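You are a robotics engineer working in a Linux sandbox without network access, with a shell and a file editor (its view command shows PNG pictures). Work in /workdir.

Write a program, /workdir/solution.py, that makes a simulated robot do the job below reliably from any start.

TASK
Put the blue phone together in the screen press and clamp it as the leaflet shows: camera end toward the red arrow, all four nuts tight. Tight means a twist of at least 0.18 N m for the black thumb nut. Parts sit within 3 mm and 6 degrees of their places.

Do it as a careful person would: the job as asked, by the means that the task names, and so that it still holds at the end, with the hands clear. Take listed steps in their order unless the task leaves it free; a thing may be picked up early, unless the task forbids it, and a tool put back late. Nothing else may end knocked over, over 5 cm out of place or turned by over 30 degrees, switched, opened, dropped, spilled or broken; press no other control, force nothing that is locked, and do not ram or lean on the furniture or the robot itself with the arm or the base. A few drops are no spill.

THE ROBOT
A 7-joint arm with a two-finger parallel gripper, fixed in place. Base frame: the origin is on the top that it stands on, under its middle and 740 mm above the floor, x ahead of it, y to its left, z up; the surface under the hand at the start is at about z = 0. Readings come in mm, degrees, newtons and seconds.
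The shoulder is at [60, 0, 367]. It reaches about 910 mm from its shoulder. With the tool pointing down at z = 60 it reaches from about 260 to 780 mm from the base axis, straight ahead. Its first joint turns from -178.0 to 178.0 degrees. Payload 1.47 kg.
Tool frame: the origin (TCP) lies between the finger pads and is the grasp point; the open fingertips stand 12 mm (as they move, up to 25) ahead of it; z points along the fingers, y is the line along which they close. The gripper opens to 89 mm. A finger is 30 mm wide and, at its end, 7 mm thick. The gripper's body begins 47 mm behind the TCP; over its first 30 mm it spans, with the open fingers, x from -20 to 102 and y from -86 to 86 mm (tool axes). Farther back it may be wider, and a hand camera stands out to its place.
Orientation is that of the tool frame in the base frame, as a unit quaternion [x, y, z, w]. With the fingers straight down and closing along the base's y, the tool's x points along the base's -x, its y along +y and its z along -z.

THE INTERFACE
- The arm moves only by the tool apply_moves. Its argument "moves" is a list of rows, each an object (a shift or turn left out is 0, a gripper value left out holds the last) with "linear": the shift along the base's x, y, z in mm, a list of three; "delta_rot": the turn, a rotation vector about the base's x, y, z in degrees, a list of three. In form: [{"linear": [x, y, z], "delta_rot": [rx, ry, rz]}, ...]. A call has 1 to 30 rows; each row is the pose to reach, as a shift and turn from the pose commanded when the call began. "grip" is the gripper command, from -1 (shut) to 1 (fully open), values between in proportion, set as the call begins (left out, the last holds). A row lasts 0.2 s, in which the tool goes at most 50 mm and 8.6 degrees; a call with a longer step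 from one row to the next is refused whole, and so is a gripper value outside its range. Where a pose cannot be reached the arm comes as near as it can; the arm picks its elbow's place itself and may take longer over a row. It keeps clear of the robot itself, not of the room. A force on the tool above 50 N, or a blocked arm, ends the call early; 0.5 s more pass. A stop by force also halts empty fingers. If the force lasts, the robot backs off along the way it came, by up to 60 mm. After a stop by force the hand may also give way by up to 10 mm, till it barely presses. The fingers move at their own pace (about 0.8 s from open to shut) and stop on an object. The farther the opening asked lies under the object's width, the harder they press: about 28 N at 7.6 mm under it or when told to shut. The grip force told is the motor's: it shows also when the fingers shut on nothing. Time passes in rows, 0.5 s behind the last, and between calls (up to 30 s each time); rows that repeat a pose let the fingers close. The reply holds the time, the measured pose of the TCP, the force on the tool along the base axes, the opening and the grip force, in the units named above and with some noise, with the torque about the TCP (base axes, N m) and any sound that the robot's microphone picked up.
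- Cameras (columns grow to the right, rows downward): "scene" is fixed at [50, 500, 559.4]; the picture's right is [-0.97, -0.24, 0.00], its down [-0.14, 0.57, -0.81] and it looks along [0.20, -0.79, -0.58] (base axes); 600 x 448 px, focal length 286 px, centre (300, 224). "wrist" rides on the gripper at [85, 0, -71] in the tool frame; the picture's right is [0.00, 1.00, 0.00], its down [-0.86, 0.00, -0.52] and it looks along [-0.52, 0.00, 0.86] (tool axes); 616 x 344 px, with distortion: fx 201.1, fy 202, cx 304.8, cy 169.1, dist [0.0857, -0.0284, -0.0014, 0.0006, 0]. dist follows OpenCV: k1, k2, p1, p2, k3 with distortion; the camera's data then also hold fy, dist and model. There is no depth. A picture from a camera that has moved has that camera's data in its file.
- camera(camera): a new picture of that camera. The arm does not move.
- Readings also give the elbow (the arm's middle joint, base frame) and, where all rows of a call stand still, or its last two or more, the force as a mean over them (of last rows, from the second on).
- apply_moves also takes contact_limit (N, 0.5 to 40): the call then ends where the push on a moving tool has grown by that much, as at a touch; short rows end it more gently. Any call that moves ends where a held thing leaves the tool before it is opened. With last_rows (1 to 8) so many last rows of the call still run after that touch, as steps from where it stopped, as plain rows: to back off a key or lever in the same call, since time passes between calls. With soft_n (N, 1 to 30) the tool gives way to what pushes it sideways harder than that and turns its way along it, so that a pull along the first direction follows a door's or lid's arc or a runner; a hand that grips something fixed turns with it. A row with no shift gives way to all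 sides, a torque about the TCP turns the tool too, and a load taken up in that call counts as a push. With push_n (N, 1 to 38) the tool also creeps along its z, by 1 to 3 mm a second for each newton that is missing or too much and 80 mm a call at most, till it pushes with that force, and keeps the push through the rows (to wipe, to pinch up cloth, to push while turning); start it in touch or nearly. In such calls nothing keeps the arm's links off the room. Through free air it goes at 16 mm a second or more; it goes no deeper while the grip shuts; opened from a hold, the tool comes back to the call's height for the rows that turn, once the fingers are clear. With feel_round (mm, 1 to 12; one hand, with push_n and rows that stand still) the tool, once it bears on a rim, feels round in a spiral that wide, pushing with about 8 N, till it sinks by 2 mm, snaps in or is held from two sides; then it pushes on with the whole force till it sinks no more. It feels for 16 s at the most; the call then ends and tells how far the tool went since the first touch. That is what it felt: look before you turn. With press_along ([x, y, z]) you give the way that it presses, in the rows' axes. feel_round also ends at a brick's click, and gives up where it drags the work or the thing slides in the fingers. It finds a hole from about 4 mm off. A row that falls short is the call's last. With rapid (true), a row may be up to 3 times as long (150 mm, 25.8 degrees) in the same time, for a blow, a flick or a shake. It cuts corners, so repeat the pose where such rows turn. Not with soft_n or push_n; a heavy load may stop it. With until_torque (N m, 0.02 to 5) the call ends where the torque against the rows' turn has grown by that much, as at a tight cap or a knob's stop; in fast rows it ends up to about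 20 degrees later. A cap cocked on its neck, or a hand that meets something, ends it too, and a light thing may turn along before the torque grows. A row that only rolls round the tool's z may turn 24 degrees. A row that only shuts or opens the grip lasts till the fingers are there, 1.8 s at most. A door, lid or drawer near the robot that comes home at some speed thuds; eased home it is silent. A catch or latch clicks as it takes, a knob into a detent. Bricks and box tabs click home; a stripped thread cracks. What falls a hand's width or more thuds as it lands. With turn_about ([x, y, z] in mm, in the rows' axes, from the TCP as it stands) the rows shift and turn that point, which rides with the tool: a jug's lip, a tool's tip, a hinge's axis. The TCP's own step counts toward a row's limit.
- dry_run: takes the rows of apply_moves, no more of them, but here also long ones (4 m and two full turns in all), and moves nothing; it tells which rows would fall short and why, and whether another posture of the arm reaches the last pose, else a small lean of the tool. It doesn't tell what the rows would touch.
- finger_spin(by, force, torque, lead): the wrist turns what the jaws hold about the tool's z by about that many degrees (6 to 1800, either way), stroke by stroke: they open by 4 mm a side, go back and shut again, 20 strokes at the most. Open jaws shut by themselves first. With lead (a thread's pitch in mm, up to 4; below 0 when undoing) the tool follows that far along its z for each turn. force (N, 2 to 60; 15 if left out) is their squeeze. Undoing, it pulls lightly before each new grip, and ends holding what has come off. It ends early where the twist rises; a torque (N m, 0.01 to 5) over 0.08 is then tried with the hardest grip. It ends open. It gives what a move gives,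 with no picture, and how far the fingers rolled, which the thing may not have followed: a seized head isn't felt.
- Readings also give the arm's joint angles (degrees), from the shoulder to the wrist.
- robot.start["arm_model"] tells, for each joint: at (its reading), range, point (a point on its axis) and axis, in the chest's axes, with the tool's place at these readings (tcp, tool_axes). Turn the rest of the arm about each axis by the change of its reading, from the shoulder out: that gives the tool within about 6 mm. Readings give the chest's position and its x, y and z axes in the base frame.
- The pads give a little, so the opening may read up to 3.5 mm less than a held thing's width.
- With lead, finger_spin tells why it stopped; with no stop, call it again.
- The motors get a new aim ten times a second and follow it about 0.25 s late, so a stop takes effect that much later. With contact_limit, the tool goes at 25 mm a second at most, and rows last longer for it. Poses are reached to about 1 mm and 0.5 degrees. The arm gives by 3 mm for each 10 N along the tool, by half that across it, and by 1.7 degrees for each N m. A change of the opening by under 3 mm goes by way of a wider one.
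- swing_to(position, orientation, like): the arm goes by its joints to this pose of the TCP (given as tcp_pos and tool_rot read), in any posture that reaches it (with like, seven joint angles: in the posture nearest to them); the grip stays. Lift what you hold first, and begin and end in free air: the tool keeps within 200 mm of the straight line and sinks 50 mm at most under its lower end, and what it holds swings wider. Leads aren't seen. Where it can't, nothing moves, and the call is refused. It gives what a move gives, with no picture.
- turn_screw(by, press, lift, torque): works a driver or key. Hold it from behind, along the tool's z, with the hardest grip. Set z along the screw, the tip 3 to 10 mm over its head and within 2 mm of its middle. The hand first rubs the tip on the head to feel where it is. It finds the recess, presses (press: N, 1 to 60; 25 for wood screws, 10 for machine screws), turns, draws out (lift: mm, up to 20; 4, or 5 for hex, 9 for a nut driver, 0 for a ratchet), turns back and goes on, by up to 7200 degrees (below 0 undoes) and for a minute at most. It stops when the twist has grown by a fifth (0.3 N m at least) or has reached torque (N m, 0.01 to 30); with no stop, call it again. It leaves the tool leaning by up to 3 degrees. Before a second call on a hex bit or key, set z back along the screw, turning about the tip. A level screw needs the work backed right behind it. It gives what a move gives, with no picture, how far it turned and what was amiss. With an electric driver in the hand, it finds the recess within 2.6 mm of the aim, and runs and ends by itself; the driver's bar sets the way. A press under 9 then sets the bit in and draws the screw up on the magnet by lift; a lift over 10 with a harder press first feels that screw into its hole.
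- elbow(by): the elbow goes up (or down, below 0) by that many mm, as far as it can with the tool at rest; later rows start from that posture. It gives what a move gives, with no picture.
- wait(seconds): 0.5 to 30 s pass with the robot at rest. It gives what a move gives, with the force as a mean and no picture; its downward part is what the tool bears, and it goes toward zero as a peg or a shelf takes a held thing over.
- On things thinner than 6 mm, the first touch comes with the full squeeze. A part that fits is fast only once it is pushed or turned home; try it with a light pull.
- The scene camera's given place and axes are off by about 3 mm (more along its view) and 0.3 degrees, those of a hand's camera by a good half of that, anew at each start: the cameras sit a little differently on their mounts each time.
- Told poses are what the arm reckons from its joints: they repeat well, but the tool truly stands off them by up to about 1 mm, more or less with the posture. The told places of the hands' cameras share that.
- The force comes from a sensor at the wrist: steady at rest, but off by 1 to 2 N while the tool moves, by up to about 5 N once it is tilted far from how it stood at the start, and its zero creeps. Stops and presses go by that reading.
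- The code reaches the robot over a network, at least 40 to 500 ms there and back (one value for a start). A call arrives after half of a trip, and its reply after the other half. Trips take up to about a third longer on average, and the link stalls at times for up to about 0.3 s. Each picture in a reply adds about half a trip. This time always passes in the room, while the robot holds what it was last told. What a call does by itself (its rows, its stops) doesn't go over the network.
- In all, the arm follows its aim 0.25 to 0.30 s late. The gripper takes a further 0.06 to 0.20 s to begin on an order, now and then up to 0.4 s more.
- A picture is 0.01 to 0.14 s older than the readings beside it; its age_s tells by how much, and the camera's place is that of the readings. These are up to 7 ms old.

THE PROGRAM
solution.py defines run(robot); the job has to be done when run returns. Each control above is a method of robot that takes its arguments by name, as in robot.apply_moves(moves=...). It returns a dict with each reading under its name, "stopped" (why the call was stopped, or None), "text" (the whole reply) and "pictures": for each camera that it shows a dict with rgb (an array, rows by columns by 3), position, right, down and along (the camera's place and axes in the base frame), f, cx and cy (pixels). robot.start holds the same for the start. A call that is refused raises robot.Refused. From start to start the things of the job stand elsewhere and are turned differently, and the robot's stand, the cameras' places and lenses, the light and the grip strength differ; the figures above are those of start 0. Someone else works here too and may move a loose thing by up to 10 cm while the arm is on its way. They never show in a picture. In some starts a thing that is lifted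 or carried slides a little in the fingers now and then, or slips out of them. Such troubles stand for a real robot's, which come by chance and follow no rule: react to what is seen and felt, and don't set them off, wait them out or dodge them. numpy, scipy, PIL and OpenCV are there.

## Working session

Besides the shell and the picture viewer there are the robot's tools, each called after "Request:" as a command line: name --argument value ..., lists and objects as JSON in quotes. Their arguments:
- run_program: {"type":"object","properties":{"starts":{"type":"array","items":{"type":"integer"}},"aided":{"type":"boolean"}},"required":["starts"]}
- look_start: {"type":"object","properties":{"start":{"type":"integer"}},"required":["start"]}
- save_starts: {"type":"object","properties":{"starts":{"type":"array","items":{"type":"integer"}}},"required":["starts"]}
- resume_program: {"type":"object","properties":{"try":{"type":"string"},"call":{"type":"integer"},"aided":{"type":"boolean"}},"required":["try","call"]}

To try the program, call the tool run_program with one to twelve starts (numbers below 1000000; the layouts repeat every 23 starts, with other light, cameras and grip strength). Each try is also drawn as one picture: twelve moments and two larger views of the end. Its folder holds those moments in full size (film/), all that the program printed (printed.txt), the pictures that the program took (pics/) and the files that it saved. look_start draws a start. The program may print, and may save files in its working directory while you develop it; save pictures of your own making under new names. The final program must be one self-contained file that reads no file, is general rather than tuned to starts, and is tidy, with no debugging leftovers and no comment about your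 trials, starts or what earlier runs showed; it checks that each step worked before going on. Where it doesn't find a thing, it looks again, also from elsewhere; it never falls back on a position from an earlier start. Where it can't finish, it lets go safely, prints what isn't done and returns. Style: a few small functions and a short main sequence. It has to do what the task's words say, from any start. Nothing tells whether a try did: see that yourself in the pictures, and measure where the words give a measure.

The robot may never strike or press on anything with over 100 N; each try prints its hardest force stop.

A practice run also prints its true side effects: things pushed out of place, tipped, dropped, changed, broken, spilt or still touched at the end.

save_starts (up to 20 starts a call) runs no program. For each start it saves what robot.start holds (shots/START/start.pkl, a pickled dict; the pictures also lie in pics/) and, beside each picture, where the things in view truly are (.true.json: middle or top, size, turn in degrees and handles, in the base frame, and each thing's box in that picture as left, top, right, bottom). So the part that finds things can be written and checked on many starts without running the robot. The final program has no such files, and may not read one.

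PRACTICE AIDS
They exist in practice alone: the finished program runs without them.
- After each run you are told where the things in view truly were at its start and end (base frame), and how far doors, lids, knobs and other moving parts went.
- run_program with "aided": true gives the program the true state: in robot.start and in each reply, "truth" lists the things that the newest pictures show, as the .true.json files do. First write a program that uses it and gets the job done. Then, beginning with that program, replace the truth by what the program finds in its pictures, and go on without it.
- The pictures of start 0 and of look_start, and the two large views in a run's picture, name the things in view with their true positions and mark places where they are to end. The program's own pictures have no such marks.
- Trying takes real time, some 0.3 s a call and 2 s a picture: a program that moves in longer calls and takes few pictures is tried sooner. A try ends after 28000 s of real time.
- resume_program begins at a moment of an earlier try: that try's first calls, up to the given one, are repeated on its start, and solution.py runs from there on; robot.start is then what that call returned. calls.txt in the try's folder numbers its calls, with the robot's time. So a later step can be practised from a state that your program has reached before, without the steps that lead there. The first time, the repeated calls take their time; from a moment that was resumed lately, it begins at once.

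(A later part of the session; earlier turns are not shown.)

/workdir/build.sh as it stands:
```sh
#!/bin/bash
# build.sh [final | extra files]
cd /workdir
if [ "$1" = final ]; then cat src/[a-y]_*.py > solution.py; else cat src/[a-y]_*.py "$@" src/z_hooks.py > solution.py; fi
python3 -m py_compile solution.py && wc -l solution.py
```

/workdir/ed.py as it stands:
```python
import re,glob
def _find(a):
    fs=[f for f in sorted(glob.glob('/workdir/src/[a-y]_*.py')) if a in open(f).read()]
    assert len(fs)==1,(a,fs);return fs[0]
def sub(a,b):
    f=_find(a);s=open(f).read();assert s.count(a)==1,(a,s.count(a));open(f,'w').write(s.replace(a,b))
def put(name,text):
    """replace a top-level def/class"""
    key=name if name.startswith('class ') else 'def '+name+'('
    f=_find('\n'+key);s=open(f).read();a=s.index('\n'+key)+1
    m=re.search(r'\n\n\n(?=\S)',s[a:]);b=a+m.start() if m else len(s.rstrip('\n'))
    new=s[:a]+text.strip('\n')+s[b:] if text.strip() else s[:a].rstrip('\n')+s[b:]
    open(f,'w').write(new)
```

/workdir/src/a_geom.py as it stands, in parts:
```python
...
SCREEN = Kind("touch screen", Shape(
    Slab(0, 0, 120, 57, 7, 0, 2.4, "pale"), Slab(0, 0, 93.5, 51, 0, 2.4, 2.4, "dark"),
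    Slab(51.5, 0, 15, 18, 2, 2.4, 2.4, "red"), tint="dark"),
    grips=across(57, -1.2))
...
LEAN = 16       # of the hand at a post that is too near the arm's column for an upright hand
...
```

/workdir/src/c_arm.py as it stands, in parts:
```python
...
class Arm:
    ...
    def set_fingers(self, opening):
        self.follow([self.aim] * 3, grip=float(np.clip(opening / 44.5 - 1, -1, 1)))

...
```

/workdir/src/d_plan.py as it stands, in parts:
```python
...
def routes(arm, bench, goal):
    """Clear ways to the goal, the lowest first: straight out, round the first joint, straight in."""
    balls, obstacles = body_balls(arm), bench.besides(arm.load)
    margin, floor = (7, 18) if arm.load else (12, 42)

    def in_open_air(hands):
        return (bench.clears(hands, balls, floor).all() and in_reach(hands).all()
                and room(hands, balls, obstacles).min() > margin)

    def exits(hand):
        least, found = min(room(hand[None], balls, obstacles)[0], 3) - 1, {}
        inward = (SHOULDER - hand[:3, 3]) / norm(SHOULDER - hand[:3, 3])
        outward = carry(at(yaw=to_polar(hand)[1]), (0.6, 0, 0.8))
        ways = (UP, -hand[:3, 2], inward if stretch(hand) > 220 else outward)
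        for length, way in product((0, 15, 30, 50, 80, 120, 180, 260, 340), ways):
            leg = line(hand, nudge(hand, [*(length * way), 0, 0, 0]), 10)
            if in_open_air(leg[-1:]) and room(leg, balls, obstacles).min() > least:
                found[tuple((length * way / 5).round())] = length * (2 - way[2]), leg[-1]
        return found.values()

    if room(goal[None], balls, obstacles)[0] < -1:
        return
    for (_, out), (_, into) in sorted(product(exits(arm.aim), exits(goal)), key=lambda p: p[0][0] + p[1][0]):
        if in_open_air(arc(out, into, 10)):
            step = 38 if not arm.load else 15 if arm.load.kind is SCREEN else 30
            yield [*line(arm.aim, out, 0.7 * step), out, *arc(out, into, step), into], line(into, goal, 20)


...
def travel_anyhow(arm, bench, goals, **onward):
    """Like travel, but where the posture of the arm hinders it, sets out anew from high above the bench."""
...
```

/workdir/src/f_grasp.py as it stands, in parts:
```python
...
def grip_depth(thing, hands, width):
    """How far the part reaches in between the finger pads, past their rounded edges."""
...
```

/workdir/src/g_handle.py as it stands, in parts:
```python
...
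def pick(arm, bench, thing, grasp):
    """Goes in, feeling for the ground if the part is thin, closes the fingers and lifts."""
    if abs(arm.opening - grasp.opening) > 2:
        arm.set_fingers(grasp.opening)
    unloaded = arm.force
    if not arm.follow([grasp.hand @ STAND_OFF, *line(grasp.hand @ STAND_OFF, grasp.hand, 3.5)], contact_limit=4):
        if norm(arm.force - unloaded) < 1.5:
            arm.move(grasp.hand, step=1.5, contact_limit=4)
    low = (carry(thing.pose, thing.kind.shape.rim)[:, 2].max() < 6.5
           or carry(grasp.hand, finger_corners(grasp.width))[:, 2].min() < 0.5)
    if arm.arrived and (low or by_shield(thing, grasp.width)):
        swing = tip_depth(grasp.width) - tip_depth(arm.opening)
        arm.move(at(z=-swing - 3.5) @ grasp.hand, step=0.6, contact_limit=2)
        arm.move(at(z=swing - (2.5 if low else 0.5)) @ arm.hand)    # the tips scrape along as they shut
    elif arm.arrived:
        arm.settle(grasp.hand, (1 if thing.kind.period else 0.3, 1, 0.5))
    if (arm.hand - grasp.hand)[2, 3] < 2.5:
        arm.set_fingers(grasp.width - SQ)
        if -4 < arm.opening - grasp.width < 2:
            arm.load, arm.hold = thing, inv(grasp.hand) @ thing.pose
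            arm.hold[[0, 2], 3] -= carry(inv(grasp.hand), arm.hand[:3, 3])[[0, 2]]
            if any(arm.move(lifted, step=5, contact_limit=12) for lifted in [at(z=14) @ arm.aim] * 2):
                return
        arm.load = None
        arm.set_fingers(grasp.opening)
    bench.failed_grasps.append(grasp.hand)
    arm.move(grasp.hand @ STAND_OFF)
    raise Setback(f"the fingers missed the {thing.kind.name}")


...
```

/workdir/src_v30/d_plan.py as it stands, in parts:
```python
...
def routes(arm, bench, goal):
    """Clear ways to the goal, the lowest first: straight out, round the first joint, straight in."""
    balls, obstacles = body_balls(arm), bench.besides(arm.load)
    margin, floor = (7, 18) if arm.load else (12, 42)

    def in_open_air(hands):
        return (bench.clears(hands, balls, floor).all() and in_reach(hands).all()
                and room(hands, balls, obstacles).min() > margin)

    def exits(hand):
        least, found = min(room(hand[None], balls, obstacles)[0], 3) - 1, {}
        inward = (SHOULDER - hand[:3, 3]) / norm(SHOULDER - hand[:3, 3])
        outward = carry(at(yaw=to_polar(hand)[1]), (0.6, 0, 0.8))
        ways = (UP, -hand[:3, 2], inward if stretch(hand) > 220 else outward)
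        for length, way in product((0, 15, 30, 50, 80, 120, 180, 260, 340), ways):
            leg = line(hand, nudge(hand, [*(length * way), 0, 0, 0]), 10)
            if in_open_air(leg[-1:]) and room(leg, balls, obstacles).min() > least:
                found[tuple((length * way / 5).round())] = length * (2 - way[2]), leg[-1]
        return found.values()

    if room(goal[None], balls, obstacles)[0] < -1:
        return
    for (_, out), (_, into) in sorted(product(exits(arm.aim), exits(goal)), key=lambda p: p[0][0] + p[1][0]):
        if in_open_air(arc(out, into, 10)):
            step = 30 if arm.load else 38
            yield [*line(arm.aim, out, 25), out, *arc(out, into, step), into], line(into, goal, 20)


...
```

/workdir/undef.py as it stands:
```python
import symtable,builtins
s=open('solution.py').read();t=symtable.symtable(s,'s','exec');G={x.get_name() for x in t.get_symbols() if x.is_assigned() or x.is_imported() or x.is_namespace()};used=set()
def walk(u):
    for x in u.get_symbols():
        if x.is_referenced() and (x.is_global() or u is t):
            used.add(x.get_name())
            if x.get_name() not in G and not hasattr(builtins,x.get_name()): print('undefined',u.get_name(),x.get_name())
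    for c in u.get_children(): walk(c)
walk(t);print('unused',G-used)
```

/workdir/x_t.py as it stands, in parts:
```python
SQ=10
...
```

Request:
run_program --starts '[95,146,129,135]' --aided true

```text
start 95: the program ran to its end; ended at 793 s after 348 calls; force stops 0; side effects: none; picture: runs/038_start95/film.png
truly, at the start (base frame, mm): cream corner block middle [160.0, 465.0, 11.0], turned -14.0 degrees; cream corner block middle [379.0, 465.0, 11.0], turned 105.0 degrees; cream corner block middle [524.0, 401.0, 11.0], turned -3.0 degrees; cream corner block middle [375.0, 392.0, 11.0], turned 73.0 degrees; red press pad middle [242.0, 308.0, 4.0], turned -14.0 degrees; red press pad middle [263.0, 399.0, 4.0], turned 2.0 degrees; blue phone body middle [285.0, -185.0, 4.0], turned 178.0 degrees; small main board middle [372.0, -97.0, 12.0], turned -85.0 degrees; slim black battery middle [392.0, 6.0, 10.0], turned -97.0 degrees; white touch screen middle [231.0, -102.0, 10.0], turned 3.0 degrees; clear press plate middle [389.0, 178.0, 16.0], turned -98.0 degrees; yellow buffer middle [73.0, 448.0, 5.0], turned 87.0 degrees; yellow buffer middle [353.0, 325.0, 5.0], turned -3.0 degrees; yellow buffer middle [439.0, 405.0, 5.0], turned -12.0 degrees; yellow buffer middle [120.0, 252.0, 5.0], turned -170.0 degrees; black thumb nut middle [434.0, -66.0, 7.0], turned 144.0 degrees
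truly, at the end (base frame, mm): cream corner block middle [160.0, 465.0, 11.0], turned -14.0 degrees; cream corner block middle [379.0, 465.0, 11.0], turned 105.0 degrees; cream corner block middle [524.0, 401.0, 11.0], turned -3.0 degrees; cream corner block middle [375.0, 392.0, 11.0], turned 73.0 degrees; red press pad middle [242.0, 308.0, 4.0], turned -14.0 degrees; red press pad middle [263.0, 399.0, 4.0], turned 2.0 degrees; blue phone body middle [285.0, -185.0, 4.0], turned 178.0 degrees; small main board middle [372.0, -97.0, 12.0], turned -85.0 degrees; slim black battery middle [392.0, 6.0, 10.0], turned -97.0 degrees; white touch screen middle [65.0, 341.0, 1.0], turned 25.0 degrees; clear press plate middle [389.0, 178.0, 16.0], turned -98.0 degrees; yellow buffer middle [73.0, 448.0, 5.0], turned 87.0 degrees; yellow buffer middle [353.0, 325.0, 5.0], turned -3.0 degrees; yellow buffer middle [439.0, 405.0, 5.0], turned -12.0 degrees; yellow buffer middle [120.0, 252.0, 5.0], turned -170.0 degrees; black thumb nut middle [434.0, -66.0, 7.0], turned 144.0 degrees
[238] the touch screen slipped out of the fingers
 (10, 25.5, 'held', np.float64(19.2)) (3, 10.6, 'held', np.float64(18.7)) (5, 16.7, 'held', np.float64(18.7)) (10, 24.0, 'lost', 22) (3, 10.8, 'held', np.float64(19.1)) (5, 16.9, 'held', np.float64(18.8)) (10, 24.9, 'held', np.float64(19.5)) (3, 10.4, 'held', np.float64(18.8)) (5, 16.4, 'held', np.float64(18.6))
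calls 348 pics 69 cpu 127 wall 662

start 146: the program ran to its end; ended at 581 s after 285 calls; force stops 0; side effects: none; picture: runs/038_start146/film.png
truly, at the start (base frame, mm): cream corner block middle [311.0, -119.0, 11.0], turned -48.0 degrees; cream corner block middle [391.0, 229.0, 11.0], turned -40.0 degrees; cream corner block middle [397.0, 320.0, 11.0], turned 28.0 degrees; cream corner block middle [425.0, 184.0, 11.0], turned 68.0 degrees; red press pad middle [298.0, 24.0, 4.0], turned 47.0 degrees; red press pad middle [228.0, 68.0, 4.0], turned 41.0 degrees; blue phone body middle [446.0, -304.0, 4.0], turned -61.0 degrees; small main board middle [614.0, -86.0, 12.0], turned -14.0 degrees; slim black battery middle [560.0, -177.0, 2.0], turned -64.0 degrees; white touch screen middle [634.0, -258.0, 9.0], turned 47.0 degrees; clear press plate middle [511.0, 51.0, 16.0], turned -36.0 degrees; yellow buffer middle [354.0, 195.0, 5.0], turned 20.0 degrees; yellow buffer middle [342.0, 259.0, 5.0], turned 28.0 degrees; yellow buffer middle [260.0, 199.0, 5.0], turned 23.0 degrees; yellow buffer middle [352.0, 105.0, 5.0], turned 45.0 degrees; black thumb nut middle [683.0, -60.0, 7.0], turned -30.0 degrees
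truly, at the end (base frame, mm): cream corner block middle [311.0, -119.0, 11.0], turned -48.0 degrees; cream corner block middle [391.0, 229.0, 11.0], turned -40.0 degrees; cream corner block middle [397.0, 320.0, 11.0], turned 28.0 degrees; cream corner block middle [425.0, 184.0, 11.0], turned 68.0 degrees; red press pad middle [298.0, 24.0, 4.0], turned 47.0 degrees; red press pad middle [228.0, 68.0, 4.0], turned 41.0 degrees; blue phone body middle [446.0, -304.0, 4.0], turned -61.0 degrees; small main board middle [614.0, -86.0, 12.0], turned -14.0 degrees; slim black battery middle [560.0, -177.0, 2.0], turned -64.0 degrees; white touch screen middle [651.0, -271.0, 6.0], turned 46.0 degrees; clear press plate middle [511.0, 51.0, 16.0], turned -36.0 degrees; black thumb nut middle [683.0, -60.0, 7.0], turned -30.0 degrees; black thumb nut middle [360.0, -170.0, 7.0], turned -146.0 degrees; small white plug middle [765.0, -331.0, 4.0], turned -45.0 degrees; white charging lead middle [715.0, -423.0, 2.0]; large white plug middle [808.0, -373.0, 4.0], turned -45.0 degrees
[144] the fingers missed the touch screen
[160] the fingers missed the touch screen
[175] the touch screen slipped out of the fingers
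[190] the touch screen slipped out of the fingers
[210] the fingers missed the touch screen
[225] the touch screen slipped out of the fingers
[240] the touch screen slipped out of the fingers
[256] the touch screen slipped out of the fingers
[268] the fingers missed the touch screen
[285] the fingers missed the touch screen
(10, 's missed the touch screen') (10, 's missed the touch screen') (3, 'lipped out of the fingers') (5, 'lipped out of the fingers') (10, 's missed the touch screen') (3, 'lipped out of the fingers') (5, 'lipped out of the fingers') (10, 'lipped out of the fingers') (3, 's missed the touch screen') (5, 's missed the touch screen')
calls 285 pics 63 cpu 125 wall 457

start 129: the program ran to its end; ended at 721 s after 329 calls; force stops 0; side effects: none; picture: runs/038_start129/film.png
truly, at the start (base frame, mm): cream corner block middle [371.0, 209.0, 11.0], turned -29.0 degrees; cream corner block middle [256.0, -121.0, 11.0], turned -69.0 degrees; cream corner block middle [419.0, 146.0, 11.0], turned 162.0 degrees; cream corner block middle [417.0, 282.0, 11.0], turned -165.0 degrees; red press pad middle [323.0, 42.0, 4.0], turned 49.0 degrees; red press pad middle [219.0, 104.0, 4.0], turned -134.0 degrees; blue phone body middle [488.0, -233.0, 4.0], turned -153.0 degrees; small main board middle [684.0, -161.0, 12.0], turned -45.0 degrees; slim black battery middle [620.0, -103.0, 11.0], turned -38.0 degrees; white touch screen middle [617.0, -242.0, 10.0], turned 41.0 degrees; clear press plate middle [509.0, 19.0, 16.0], turned -42.0 degrees; yellow buffer middle [300.0, 214.0, 5.0], turned -54.0 degrees; yellow buffer middle [301.0, 151.0, 5.0], turned -91.0 degrees; yellow buffer middle [391.0, 101.0, 5.0],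 turned 158.0 degrees; yellow buffer middle [450.0, 359.0, 5.0], turned 91.0 degrees; black thumb nut middle [555.0, -125.0, 7.0], turned -144.0 degrees
truly, at the end (base frame, mm): cream corner block middle [371.0, 209.0, 11.0], turned -29.0 degrees; cream corner block middle [256.0, -121.0, 11.0], turned -69.0 degrees; cream corner block middle [419.0, 146.0, 11.0], turned 162.0 degrees; cream corner block middle [417.0, 282.0, 11.0], turned -165.0 degrees; red press pad middle [323.0, 42.0, 4.0], turned 49.0 degrees; red press pad middle [219.0, 104.0, 4.0], turned -134.0 degrees; blue phone body middle [488.0, -233.0, 4.0], turned -153.0 degrees; white touch screen middle [427.0, -411.0, 1.0], turned 60.0 degrees; clear press plate middle [509.0, 19.0, 16.0], turned -42.0 degrees; black thumb nut middle [768.0, -137.0, 7.0], turned -24.0 degrees; black thumb nut middle [799.0, -56.0, 7.0], turned -148.0 degrees; white charging lead middle [715.0, -423.0, 2.0]; small white plug middle [765.0, -331.0, 4.0], turned -45.0 degrees; red charging lead middle [794.0, -502.0, 2.0]; large white plug middle [808.0, -373.0, 4.0], turned -45.0 degrees; small red plug middle [844.0, -410.0, 4.0], turned -45.0 degrees
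[165] the touch screen slipped out of the fingers
[226] the touch screen slipped out of the fingers
[288] the touch screen slipped out of the fingers
[329] the touch screen slipped out of the fingers
 (10, 24.9, 'lost', 15) (3, 8.7, 'held', np.float64(19.0)) (5, 13.2, 'held', np.float64(19.5)) (10, 25.0, 'lost', 10) (3, 8.1, 'held', np.float64(19.4)) (5, 13.4, 'held', np.float64(19.3)) (10, 24.9, 'lost', 18) (3, 7.5, 'held', np.float64(19.0)) (5, 13.2, 'lost', 18)
calls 329 pics 66 cpu 124 wall 597

start 135: the program ran to its end; ended at 673 s after 326 calls; force stops 0; side effects: none; picture: runs/038_start135/film.png
truly, at the start (base frame, mm): cream corner block middle [87.0, -329.0, 11.0], turned 156.0 degrees; cream corner block middle [362.0, -62.0, 11.0], turned 26.0 degrees; cream corner block middle [289.0, -230.0, 11.0], turned -97.0 degrees; cream corner block middle [359.0, -214.0, 11.0], turned 173.0 degrees; red press pad middle [192.0, -155.0, 4.0], turned 1.0 degrees; red press pad middle [202.0, -75.0, 4.0], turned 174.0 degrees; blue phone body middle [103.0, -519.0, 4.0], turned 11.0 degrees; small main board middle [238.0, -525.0, 3.0], turned -80.0 degrees; slim black battery middle [336.0, -514.0, 11.0], turned -92.0 degrees; white touch screen middle [200.0, -603.0, 10.0], turned -1.0 degrees; clear press plate middle [330.0, -363.0, 16.0], turned -89.0 degrees; yellow buffer middle [-28.0, -242.0, 5.0], turned 164.0 degrees; yellow buffer middle [416.0, -7.0, 5.0], turned 125.0 degrees; yellow buffer middle [97.0, -248.0, 5.0], turned 11.0 degrees; yellow buffer middle [425.0, -93.0, 5.0], turned -94.0 degrees; black thumb nut middle [315.0, -161.0, 7.0], turned 94.0 degrees
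truly, at the end (base frame, mm): cream corner block middle [87.0, -329.0, 11.0], turned 156.0 degrees; cream corner block middle [362.0, -62.0, 11.0], turned 26.0 degrees; cream corner block middle [289.0, -230.0, 11.0], turned -97.0 degrees; cream corner block middle [359.0, -214.0, 11.0], turned 173.0 degrees; red press pad middle [192.0, -155.0, 4.0], turned 1.0 degrees; red press pad middle [202.0, -75.0, 4.0], turned 174.0 degrees; blue phone body middle [103.0, -519.0, 4.0], turned 11.0 degrees; small main board middle [238.0, -525.0, 3.0], turned -80.0 degrees; slim black battery middle [336.0, -514.0, 11.0], turned -92.0 degrees; white touch screen middle [7.0, -432.0, 1.0], turned -2.0 degrees; clear press plate middle [330.0, -363.0, 16.0], turned -89.0 degrees; yellow buffer middle [-28.0, -242.0, 5.0], turned 164.0 degrees; yellow buffer middle [97.0, -248.0, 5.0], turned 11.0 degrees; black thumb nut middle [315.0, -161.0, 7.0], turned 94.0 degrees; black thumb nut middle [473.0, -593.0, 7.0], turned -148.0 degrees; black thumb nut middle [412.0, -619.0, 7.0], turned 11.0 degrees
[168] the touch screen slipped out of the fingers
[208] the touch screen slipped out of the fingers
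[225] the touch screen slipped out of the fingers
[264] the touch screen slipped out of the fingers
[282] the touch screen slipped out of the fingers
 (10, 23.9, 'lost', 5) (3, 8.6, 'held', np.float64(18.9)) (5, 13.4, 'lost', 20) (10, 24.8, 'lost', 12) (3, 8.0, 'held', np.float64(19.6)) (5, 11.6, 'lost', 13) (10, 24.4, 'lost', 20) (3, 7.1, 'held', np.float64(18.9)) (5, 12.6, 'held', np.float64(19.4))
calls 326 pics 66 cpu 131 wall 591
```

```bash
cd /workdir && python3 - <<'EOF'
from ed import *
sub('''        arm.set_fingers(grasp.width - SQ)
''','''        shallow = grip_depth(thing, grasp.hand[None], grasp.width)[0] < 1.6
        arm.set_fingers(grasp.width - (3.2 if shallow else 10))     # a hard squeeze would press a thin edge out
''')
sub('step = 38 if not arm.load else 15 if arm.load.kind is SCREEN else 30','step = 30 if arm.load else 38')
EOF
./build.sh; python3 undef.py
```

```text
1920 solution.py
unused set()
```

Request:
run_program --starts '[95,141,118,111,135,136,137,146]' --aided true

```text
start 95: the program ran to its end; ended at 2311 s after 1236 calls; force stops 1, the hardest at 59 N; side effects: press nut3 is still touched; picture: runs/039_start95/film.png
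truly, at the start (base frame, mm): cream corner block middle [160.0, 465.0, 11.0], turned -14.0 degrees; cream corner block middle [379.0, 465.0, 11.0], turned 105.0 degrees; cream corner block middle [524.0, 401.0, 11.0], turned -3.0 degrees; cream corner block middle [375.0, 392.0, 11.0], turned 73.0 degrees; red press pad middle [242.0, 308.0, 4.0], turned -14.0 degrees; red press pad middle [263.0, 399.0, 4.0], turned 2.0 degrees; blue phone body middle [285.0, -185.0, 4.0], turned 178.0 degrees; small main board middle [372.0, -97.0, 12.0], turned -85.0 degrees; slim black battery middle [392.0, 6.0, 10.0], turned -97.0 degrees; white touch screen middle [231.0, -102.0, 10.0], turned 3.0 degrees; clear press plate middle [389.0, 178.0, 16.0], turned -98.0 degrees; yellow buffer middle [73.0, 448.0, 5.0], turned 87.0 degrees; yellow buffer middle [353.0, 325.0, 5.0], turned -3.0 degrees; yellow buffer middle [439.0, 405.0, 5.0], turned -12.0 degrees; yellow buffer middle [120.0, 252.0, 5.0], turned -170.0 degrees; black thumb nut middle [434.0, -66.0, 7.0], turned 144.0 degrees
truly, at the end (base frame, mm): cream corner block middle [212.0, 204.0, 23.0], turned 90.0 degrees; cream corner block middle [268.0, 86.0, 23.0], turned -90.0 degrees; cream corner block middle [212.0, 86.0, 23.0], turned -180.0 degrees; cream corner block middle [268.0, 204.0, 23.0], turned 0.0 degrees; red press pad middle [241.0, 145.0, 16.0], turned -90.0 degrees; red press pad middle [239.0, 146.0, 34.0], turned 90.0 degrees; blue phone body middle [240.0, 146.0, 24.0], turned -90.0 degrees; white touch screen middle [239.0, 144.0, 29.0], turned -90.0 degrees; clear press plate middle [241.0, 144.0, 54.0], turned -90.0 degrees; yellow buffer middle [280.0, 60.0, 51.0], turned 101.0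 degrees; yellow buffer middle [199.0, 231.0, 51.0], turned -57.0 degrees; yellow buffer middle [200.0, 59.0, 51.0], turned 115.0 degrees; black thumb nut middle [280.0, 231.0, 62.0], turned 115.0 degrees; black thumb nut middle [200.0, 231.0, 62.0], turned -160.0 degrees; black thumb nut middle [200.0, 59.0, 67.0], turned -123.0 degrees; black thumb nut middle [280.0, 59.0, 62.0], turned -173.0 degrees
[568] the thumb nut has moved
e "solution.py", line 1706, in screw
    arm.follow(step[::-2][::-1])
    ~~~~~~~~~~^^^^^^^^^^^^^^^^^^
  File "solution.py", line 851, in follow
    self.note(self.robot.apply_moves(moves=self.rows(part), **options), part)
              ~~~~~~~~~~~~~~~~~~~~~~^^^^^^^^^^^^^^^^^^^^^^^^^^^^^^^^^^
  File "solution.py", line 1864, in f
    if _S['n']-_S.get('fill',_S['n'])>330: raise RuntimeError('dev cap')
                                           ^^^^^^^^^^^^^^^^^^^^^^^^^^^^^
RuntimeError: dev cap

calls 1236 pics 138 cpu 200 wall 2444

start 141: the program ran to its end; ended at 2121 s after 1126 calls; force stops 0; side effects: none; picture: runs/039_start141/film.png
truly, at the start (base frame, mm): cream corner block middle [160.0, 465.0, 11.0], turned -14.0 degrees; cream corner block middle [379.0, 465.0, 11.0], turned 105.0 degrees; cream corner block middle [524.0, 401.0, 11.0], turned -3.0 degrees; cream corner block middle [375.0, 392.0, 11.0], turned 73.0 degrees; red press pad middle [242.0, 308.0, 4.0], turned -14.0 degrees; red press pad middle [263.0, 399.0, 4.0], turned 2.0 degrees; blue phone body middle [285.0, -185.0, 4.0], turned 178.0 degrees; small main board middle [372.0, -97.0, 12.0], turned -85.0 degrees; slim black battery middle [392.0, 6.0, 10.0], turned -97.0 degrees; white touch screen middle [231.0, -102.0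, 10.0], turned 3.0 degrees; clear press plate middle [389.0, 178.0, 16.0], turned -98.0 degrees; yellow buffer middle [73.0, 448.0, 5.0], turned 87.0 degrees; yellow buffer middle [353.0, 325.0, 5.0], turned -3.0 degrees; yellow buffer middle [439.0, 405.0, 5.0], turned -12.0 degrees; yellow buffer middle [120.0, 252.0, 5.0], turned -170.0 degrees; black thumb nut middle [434.0, -66.0, 7.0], turned 144.0 degrees
truly, at the end (base frame, mm): cream corner block middle [268.0, 86.0, 23.0], turned -90.0 degrees; cream corner block middle [212.0, 204.0, 23.0], turned 90.0 degrees; cream corner block middle [267.0, 204.0, 23.0], turned 0.0 degrees; cream corner block middle [212.0, 86.0, 23.0], turned 180.0 degrees; red press pad middle [240.0, 145.0, 16.0], turned -90.0 degrees; red press pad middle [240.0, 145.0, 34.0], turned 90.0 degrees; clear press plate middle [240.0, 145.0, 54.0], turned -90.0 degrees; yellow buffer middle [200.0, 231.0, 51.0], turned 48.0 degrees; yellow buffer middle [200.0, 59.0, 51.0], turned 147.0 degrees; black thumb nut middle [280.0, 231.0, 62.0], turned 0.0 degrees; black thumb nut middle [280.0, 59.0, 62.0], turned 85.0 degrees; black thumb nut middle [200.0, 59.0, 62.0], turned 150.0 degrees; black thumb nut middle [200.0, 231.0, 65.0], turned 5.0 degrees; black dust cap middle [280.0, 501.0, 14.0], turned -90.0 degrees; black dust cap middle [280.0, 545.0, 14.0], turned -90.0 degrees; white cell spacer middle [200.0, 565.0, 6.0], turned -88.0 degrees
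 arm.hand).argmin() + 1:2][::-1])
    ~~~~~~~~~~^^^^^^^^^^^^^^^^^^^^^^^^^^^^^^^^^^^^^^^^^^^^^^^^^^^^^^
  File "solution.py", line 851, in follow
    self.note(self.robot.apply_moves(moves=self.rows(part), **options), part)
              ~~~~~~~~~~~~~~~~~~~~~~^^^^^^^^^^^^^^^^^^^^^^^^^^^^^^^^^^
  File "solution.py", line 1864, in f
    if _S['n']-_S.get('fill',_S['n'])>330: raise RuntimeError('dev cap')
                                           ^^^^^^^^^^^^^^^^^^^^^^^^^^^^^
RuntimeError: dev cap

calls 1126 pics 136 cpu 188 wall 2244

start 118: the program ran to its end; ended at 2920 s after 1450 calls; force stops 0; side effects: none; picture: runs/039_start118/film.png
truly, at the start (base frame, mm): cream corner block middle [160.0, 465.0, 11.0], turned -14.0 degrees; cream corner block middle [379.0, 465.0, 11.0], turned 105.0 degrees; cream corner block middle [524.0, 401.0, 11.0], turned -3.0 degrees; cream corner block middle [375.0, 392.0, 11.0], turned 73.0 degrees; red press pad middle [242.0, 308.0, 4.0], turned -14.0 degrees; red press pad middle [263.0, 399.0, 4.0], turned 2.0 degrees; blue phone body middle [285.0, -185.0, 4.0], turned 178.0 degrees; small main board middle [372.0, -97.0, 12.0], turned -85.0 degrees; slim black battery middle [392.0, 6.0, 10.0], turned -97.0 degrees; white touch screen middle [231.0, -102.0, 10.0], turned 3.0 degrees; clear press plate middle [389.0, 178.0, 16.0], turned -98.0 degrees; yellow buffer middle [73.0, 448.0, 5.0], turned 87.0 degrees; yellow buffer middle [353.0, 325.0, 5.0], turned -3.0 degrees; yellow buffer middle [439.0, 405.0, 5.0], turned -12.0 degrees; black thumb nut middle [434.0, -66.0, 7.0], turned 144.0 degrees; black thumb nut middle [507.0, -149.0, 7.0], turned -160.0 degrees
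truly, at the end (base frame, mm): cream corner block middle [268.0, 204.0, 23.0], turned 0.0 degrees; cream corner block middle [213.0, 204.0, 23.0], turned 90.0 degrees; cream corner block middle [212.0, 86.0, 23.0], turned -180.0 degrees; cream corner block middle [268.0, 86.0, 23.0], turned -90.0 degrees; red press pad middle [240.0, 146.0, 16.0], turned -90.0 degrees; red press pad middle [239.0, 145.0, 34.0], turned 90.0 degrees; clear press plate middle [239.0, 145.0, 54.0], turned -90.0 degrees; black thumb nut middle [280.0, 59.0, 62.0], turned 86.0 degrees; black thumb nut middle [200.0, 59.0, 62.0], turned 88.0 degrees; black thumb nut middle [280.0, 231.0, 62.0], turned -127.0 degrees; black thumb nut middle [200.0, 231.0, 62.0], turned -6.0 degrees; press leaflet middle [577.0, 132.0, 133.0], turned -89.0 degrees; small white plug middle [307.0, -275.0, 4.0], turned -90.0 degrees
[137] the corner block has moved
[152] the corner block slipped out of the fingers
[257] the corner block is not where it seemed to be
[525] no way to take the buffer
[601] the buffer slipped out of the fingers
[640] the buffer slipped out of the fingers
[1098] the fingers missed the thumb nut
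The phone is assembled and clamped.
calls 1450 pics 171 cpu 233 wall 2876

start 111: the program ran to its end; ended at 2084 s after 1224 calls; force stops 0; side effects: press nut4 is still touched; picture: runs/039_start111/film.png
truly, at the start (base frame, mm): cream corner block middle [402.0, 293.0, 11.0], turned 14.0 degrees; cream corner block middle [296.0, 210.0, 11.0], turned -175.0 degrees; cream corner block middle [319.0, 155.0, 11.0], turned -125.0 degrees; cream corner block middle [153.0, -87.0, 11.0], turned -75.0 degrees; red press pad middle [284.0, 24.0, 4.0], turned 51.0 degrees; red press pad middle [209.0, 62.0, 4.0], turned 47.0 degrees; blue phone body middle [364.0, -270.0, 4.0], turned -36.0 degrees; small main board middle [645.0, -179.0, 11.0], turned -55.0 degrees; slim black battery middle [577.0, -145.0, 11.0], turned -46.0 degrees; white touch screen middle [561.0, -307.0, 10.0], turned 45.0 degrees; clear press plate middle [465.0, -12.0, 16.0], turned -49.0 degrees; yellow buffer middle [223.0, -81.0, 5.0], turned 34.0 degrees; yellow buffer middle [513.0, 67.0, 5.0], turned 69.0 degrees; yellow buffer middle [263.0, 289.0, 5.0], turned 133.0 degrees; black thumb nut middle [630.0, -66.0, 7.0], turned -31.0 degrees; black thumb nut middle [672.0, -113.0, 7.0], turned -170.0 degrees
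truly, at the end (base frame, mm): cream corner block middle [408.0, -178.0, 23.0], turned -135.0 degrees; cream corner block middle [447.0, -139.0, 23.0], turned -45.0 degrees; cream corner block middle [324.0, -94.0, 23.0], turned 134.0 degrees; cream corner block middle [363.0, -55.0, 23.0], turned 44.0 degrees; red press pad middle [386.0, -117.0, 34.0], turned -45.0 degrees; clear press plate middle [386.0, -117.0, 54.0], turned 135.0 degrees; yellow buffer middle [418.0, -206.0, 51.0], turned 88.0 degrees; yellow buffer middle [475.0, -150.0, 51.0], turned 118.0 degrees; black thumb nut middle [474.0, -149.0, 62.0], turned -68.0 degrees; black thumb nut middle [296.0, -84.0, 62.0], turned 158.0 degrees; black thumb nut middle [353.0, -28.0, 68.0], turned -7.0 degrees; black thumb nut middle [418.0, -206.0, 67.0], turned -145.0 degrees; white charging lead middle [680.0, -458.0, 2.0]; press leaflet middle [628.0, 126.0, 133.0], turned -45.0 degrees; ticketed purple phone middle [835.0, -285.0, 25.0], turned -45.0 degrees
[300] the phone body has slid in the fingers
[344] the battery slipped out of the fingers
[438] the main board has slid in the fingers
[520] the press pad has slid in the fingers
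[685] no way to take the buffer
e "solution.py", line 1706, in screw
    arm.follow(step[::-2][::-1])
    ~~~~~~~~~~^^^^^^^^^^^^^^^^^^
  File "solution.py", line 851, in follow
    self.note(self.robot.apply_moves(moves=self.rows(part), **options), part)
              ~~~~~~~~~~~~~~~~~~~~~~^^^^^^^^^^^^^^^^^^^^^^^^^^^^^^^^^^
  File "solution.py", line 1864, in f
    if _S['n']-_S.get('fill',_S['n'])>330: raise RuntimeError('dev cap')
                                           ^^^^^^^^^^^^^^^^^^^^^^^^^^^^^
RuntimeError: dev cap

calls 1224 pics 159 cpu 215 wall 2075

start 135: the program ran to its end; ended at 2329 s after 1326 calls; force stops 0; side effects: press nut3 is still touched; picture: runs/039_start135/film.png
truly, at the start (base frame, mm): cream corner block middle [87.0, -329.0, 11.0], turned 156.0 degrees; cream corner block middle [362.0, -62.0, 11.0], turned 26.0 degrees; cream corner block middle [289.0, -230.0, 11.0], turned -97.0 degrees; cream corner block middle [359.0, -214.0, 11.0], turned 173.0 degrees; red press pad middle [192.0, -155.0, 4.0], turned 1.0 degrees; red press pad middle [202.0, -75.0, 4.0], turned 174.0 degrees; blue phone body middle [103.0, -519.0, 4.0], turned 11.0 degrees; small main board middle [238.0, -525.0, 3.0], turned -80.0 degrees; slim black battery middle [336.0, -514.0, 11.0], turned -92.0 degrees; white touch screen middle [200.0, -603.0, 10.0], turned -1.0 degrees; clear press plate middle [330.0, -363.0, 16.0], turned -89.0 degrees; yellow buffer middle [-28.0, -242.0, 5.0], turned 164.0 degrees; yellow buffer middle [416.0, -7.0, 5.0], turned 125.0 degrees; yellow buffer middle [97.0, -248.0, 5.0], turned 11.0 degrees; yellow buffer middle [425.0, -93.0, 5.0], turned -94.0 degrees; black thumb nut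 middle [315.0, -161.0, 7.0], turned 94.0 degrees
truly, at the end (base frame, mm): cream corner block middle [162.0, -296.0, 23.0], turned 90.0 degrees; cream corner block middle [218.0, -414.0, 23.0], turned -90.0 degrees; cream corner block middle [162.0, -414.0, 23.0], turned 180.0 degrees; cream corner block middle [217.0, -296.0, 23.0], turned -1.0 degrees; red press pad middle [190.0, -356.0, 16.0], turned -90.0 degrees; red press pad middle [189.0, -355.0, 34.0], turned 90.0 degrees; blue phone body middle [190.0, -356.0, 24.0], turned -90.0 degrees; white touch screen middle [190.0, -355.0, 29.0], turned -90.0 degrees; clear press plate middle [190.0, -355.0, 54.0], turned -90.0 degrees; yellow buffer middle [150.0, -268.0, 51.0], turned -64.0 degrees; yellow buffer middle [151.0, -441.0, 51.0], turned -170.0 degrees; black thumb nut middle [150.0, -441.0, 62.0], turned 7.0 degrees; black thumb nut middle [230.0, -269.0, 62.0], turned 133.0 degrees; black thumb nut middle [150.0, -269.0, 62.0], turned -106.0 degrees; black thumb nut middle [230.0, -441.0, 62.0], turned 94.0 degrees; black dust cap middle [230.0, 1.0, 14.0], turned -90.0 degrees
[245] the press pad slipped out of the fingers
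[365] the fingers missed the main board
e "solution.py", line 1706, in screw
    arm.follow(step[::-2][::-1])
    ~~~~~~~~~~^^^^^^^^^^^^^^^^^^
  File "solution.py", line 851, in follow
    self.note(self.robot.apply_moves(moves=self.rows(part), **options), part)
              ~~~~~~~~~~~~~~~~~~~~~~^^^^^^^^^^^^^^^^^^^^^^^^^^^^^^^^^^
  File "solution.py", line 1864, in f
    if _S['n']-_S.get('fill',_S['n'])>330: raise RuntimeError('dev cap')
                                           ^^^^^^^^^^^^^^^^^^^^^^^^^^^^^
RuntimeError: dev cap

calls 1326 pics 153 cpu 203 wall 2381

start 136: the program ran to its end; ended at 2712 s after 1528 calls; force stops 0; side effects: press nut4 is still touched; picture: runs/039_start136/film.png
truly, at the start (base frame, mm): cream corner block middle [321.0, -129.0, 11.0], turned -156.0 degrees; cream corner block middle [345.0, 156.0, 11.0], turned 32.0 degrees; cream corner block middle [277.0, -189.0, 11.0], turned 136.0 degrees; cream corner block middle [423.0, 264.0, 11.0], turned 131.0 degrees; red press pad middle [359.0, 19.0, 4.0], turned 51.0 degrees; red press pad middle [224.0, 3.0, 4.0], turned 42.0 degrees; blue phone body middle [576.0, -195.0, 4.0], turned 43.0 degrees; small main board middle [716.0, -178.0, 11.0], turned -47.0 degrees; slim black battery middle [676.0, -118.0, 9.0], turned -30.0 degrees; white touch screen middle [580.0, -349.0, 7.0], turned 40.0 degrees; clear press plate middle [561.0, -3.0, 16.0], turned -44.0 degrees; yellow buffer middle [307.0, 69.0, 5.0], turned 134.0 degrees; yellow buffer middle [490.0, -54.0, 5.0], turned 42.0 degrees; yellow buffer middle [375.0, 229.0, 5.0], turned -118.0 degrees; yellow buffer middle [484.0, 98.0, 5.0], turned -159.0 degrees; black thumb nut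 middle [385.0, -180.0, 7.0], turned 126.0 degrees
truly, at the end (base frame, mm): cream corner block middle [434.0, -55.0, 23.0], turned 45.0 degrees; cream corner block middle [478.0, -178.0, 23.0], turned -135.0 degrees; cream corner block middle [395.0, -94.0, 23.0], turned 135.0 degrees; cream corner block middle [518.0, -139.0, 23.0], turned -45.0 degrees; red press pad middle [456.0, -117.0, 16.0], turned -45.0 degrees; red press pad middle [457.0, -117.0, 34.0], turned -45.0 degrees; blue phone body middle [456.0, -117.0, 24.0], turned -45.0 degrees; white touch screen middle [456.0, -117.0, 29.0], turned -45.0 degrees; clear press plate middle [456.0, -117.0, 54.0], turned -45.0 degrees; yellow buffer middle [424.0, -28.0, 51.0], turned -3.0 degrees; yellow buffer middle [545.0, -150.0, 51.0], turned -134.0 degrees; yellow buffer middle [488.0, -206.0, 51.0], turned 170.0 degrees; black thumb nut middle [367.0, -84.0, 62.0], turned 135.0 degrees; black thumb nut middle [489.0, -206.0, 62.0], turned -76.0 degrees; black thumb nut middle [545.0, -149.0, 62.0], turned -143.0 degrees; black thumb nut middle [424.0, -28.0, 65.0], turned -79.0 degrees
[445] the press pad has slid in the fingers
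[586] the buffer has moved
e "solution.py", line 1706, in screw
    arm.follow(step[::-2][::-1])
    ~~~~~~~~~~^^^^^^^^^^^^^^^^^^
  File "solution.py", line 851, in follow
    self.note(self.robot.apply_moves(moves=self.rows(part), **options), part)
              ~~~~~~~~~~~~~~~~~~~~~~^^^^^^^^^^^^^^^^^^^^^^^^^^^^^^^^^^
  File "solution.py", line 1864, in f
    if _S['n']-_S.get('fill',_S['n'])>330: raise RuntimeError('dev cap')
                                           ^^^^^^^^^^^^^^^^^^^^^^^^^^^^^
RuntimeError: dev cap

calls 1528 pics 153 cpu 233 wall 2904

start 137: the program ran to its end; ended at 2618 s after 1418 calls; force stops 0; side effects: none; picture: runs/039_start137/film.png
truly, at the start (base frame, mm): cream corner block middle [412.0, 170.0, 11.0], turned 143.0 degrees; cream corner block middle [424.0, -271.0, 11.0], turned 176.0 degrees; cream corner block middle [503.0, 247.0, 11.0], turned 148.0 degrees; cream corner block middle [322.0, 40.0, 11.0], turned -144.0 degrees; red press pad middle [413.0, -18.0, 4.0], turned -138.0 degrees; red press pad middle [249.0, -38.0, 4.0], turned 42.0 degrees; blue phone body middle [519.0, -352.0, 4.0], turned -22.0 degrees; small main board middle [742.0, -230.0, 12.0], turned -45.0 degrees; slim black battery middle [715.0, -154.0, 9.0], turned -41.0 degrees; white touch screen middle [683.0, -321.0, 10.0], turned 51.0 degrees; clear press plate middle [594.0, -54.0, 16.0], turned -47.0 degrees; yellow buffer middle [380.0, 215.0, 5.0], turned 51.0 degrees; yellow buffer middle [385.0, 91.0, 5.0], turned -133.0 degrees; yellow buffer middle [515.0, 78.0, 5.0], turned -132.0 degrees; yellow buffer middle [246.0, 59.0, 5.0], turned 66.0 degrees; black thumb nut middle [837.0, -195.0, 7.0],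 turned -123.0 degrees
truly, at the end (base frame, mm): cream corner block middle [553.0, -174.0, 23.0], turned -45.0 degrees; cream corner block middle [430.0, -130.0, 23.0], turned 135.0 degrees; cream corner block middle [470.0, -91.0, 23.0], turned 46.0 degrees; cream corner block middle [514.0, -213.0, 23.0], turned -135.0 degrees; red press pad middle [492.0, -152.0, 34.0], turned -45.0 degrees; red press pad middle [491.0, -153.0, 16.0], turned 135.0 degrees; blue phone body middle [492.0, -152.0, 24.0], turned -45.0 degrees; clear press plate middle [492.0, -152.0, 54.0], turned -45.0 degrees; black thumb nut middle [402.0, -120.0, 62.0], turned -168.0 degrees; black thumb nut middle [581.0, -185.0, 62.0], turned -136.0 degrees; black thumb nut middle [524.0, -241.0, 62.0], turned -34.0 degrees; black thumb nut middle [459.0, -63.0, 62.0], turned -16.0 degrees; press leaflet middle [737.0, 90.0, 133.0], turned -45.0 degrees; white cell spacer middle [166.0, 117.0, 6.0], turned -43.0 degrees
[345] the fingers missed the main board
The phone is assembled and clamped.
calls 1418 pics 148 cpu 212 wall 2855

start 146: the program ran to its end; ended at 2602 s after 1318 calls; force stops 0; side effects: none; picture: runs/039_start146/film.png
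truly, at the start (base frame, mm): cream corner block middle [311.0, -119.0, 11.0], turned -48.0 degrees; cream corner block middle [391.0, 229.0, 11.0], turned -40.0 degrees; cream corner block middle [397.0, 320.0, 11.0], turned 28.0 degrees; cream corner block middle [425.0, 184.0, 11.0], turned 68.0 degrees; red press pad middle [298.0, 24.0, 4.0], turned 47.0 degrees; red press pad middle [228.0, 68.0, 4.0], turned 41.0 degrees; blue phone body middle [446.0, -304.0, 4.0], turned -61.0 degrees; small main board middle [614.0, -86.0, 12.0], turned -14.0 degrees; slim black battery middle [560.0, -177.0, 2.0], turned -64.0 degrees; white touch screen middle [634.0, -258.0, 9.0], turned 47.0 degrees; clear press plate middle [511.0, 51.0, 16.0], turned -36.0 degrees; yellow buffer middle [354.0, 195.0, 5.0], turned 20.0 degrees; yellow buffer middle [342.0, 259.0, 5.0], turned 28.0 degrees; yellow buffer middle [260.0, 199.0, 5.0], turned 23.0 degrees; yellow buffer middle [352.0, 105.0, 5.0], turned 45.0 degrees; black thumb nut middle [683.0, -60.0, 7.0], turned -30.0 degrees
truly, at the end (base frame, mm): cream corner block middle [359.0, -59.0, 23.0], turned 135.0 degrees; cream corner block middle [399.0, -20.0, 23.0], turned 45.0 degrees; cream corner block middle [482.0, -104.0, 23.0], turned -45.0 degrees; cream corner block middle [443.0, -143.0, 23.0], turned -135.0 degrees; red press pad middle [421.0, -81.0, 34.0], turned -45.0 degrees; blue phone body middle [421.0, -81.0, 24.0], turned -45.0 degrees; clear press plate middle [421.0, -82.0, 54.0], turned -45.0 degrees; black thumb nut middle [510.0, -114.0, 62.0], turned -74.0 degrees; black thumb nut middle [332.0, -49.0, 62.0], turned 173.0 degrees; black thumb nut middle [388.0, 8.0, 62.0], turned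 18.0 degrees; black thumb nut middle [453.0, -170.0, 62.0], turned -164.0 degrees; black dust cap middle [197.0, 199.0, 14.0], turned -45.0 degrees; press leaflet middle [664.0, 162.0, 133.0], turned -45.0 degrees; white cell spacer middle [95.0, 187.0, 6.0], turned -43.0 degrees
The phone is assembled and clamped.
g / 44.5 - 1, -1, 1)))
    ~~~~~~~~~~~^^^^^^^^^^^^^^^^^^^^^^^^^^^^^^^^^^^^^^^^^^^^^^^^^^^^^^^^^^^^^^^^
  File "solution.py", line 851, in follow
    self.note(self.robot.apply_moves(moves=self.rows(part), **options), part)
              ~~~~~~~~~~~~~~~~~~~~~~^^^^^^^^^^^^^^^^^^^^^^^^^^^^^^^^^^
  File "solution.py", line 1864, in f
    if _S['n']-_S.get('fill',_S['n'])>330: raise RuntimeError('dev cap')
                                           ^^^^^^^^^^^^^^^^^^^^^^^^^^^^^
RuntimeError: dev cap

calls 1318 pics 139 cpu 193 wall 2670
```

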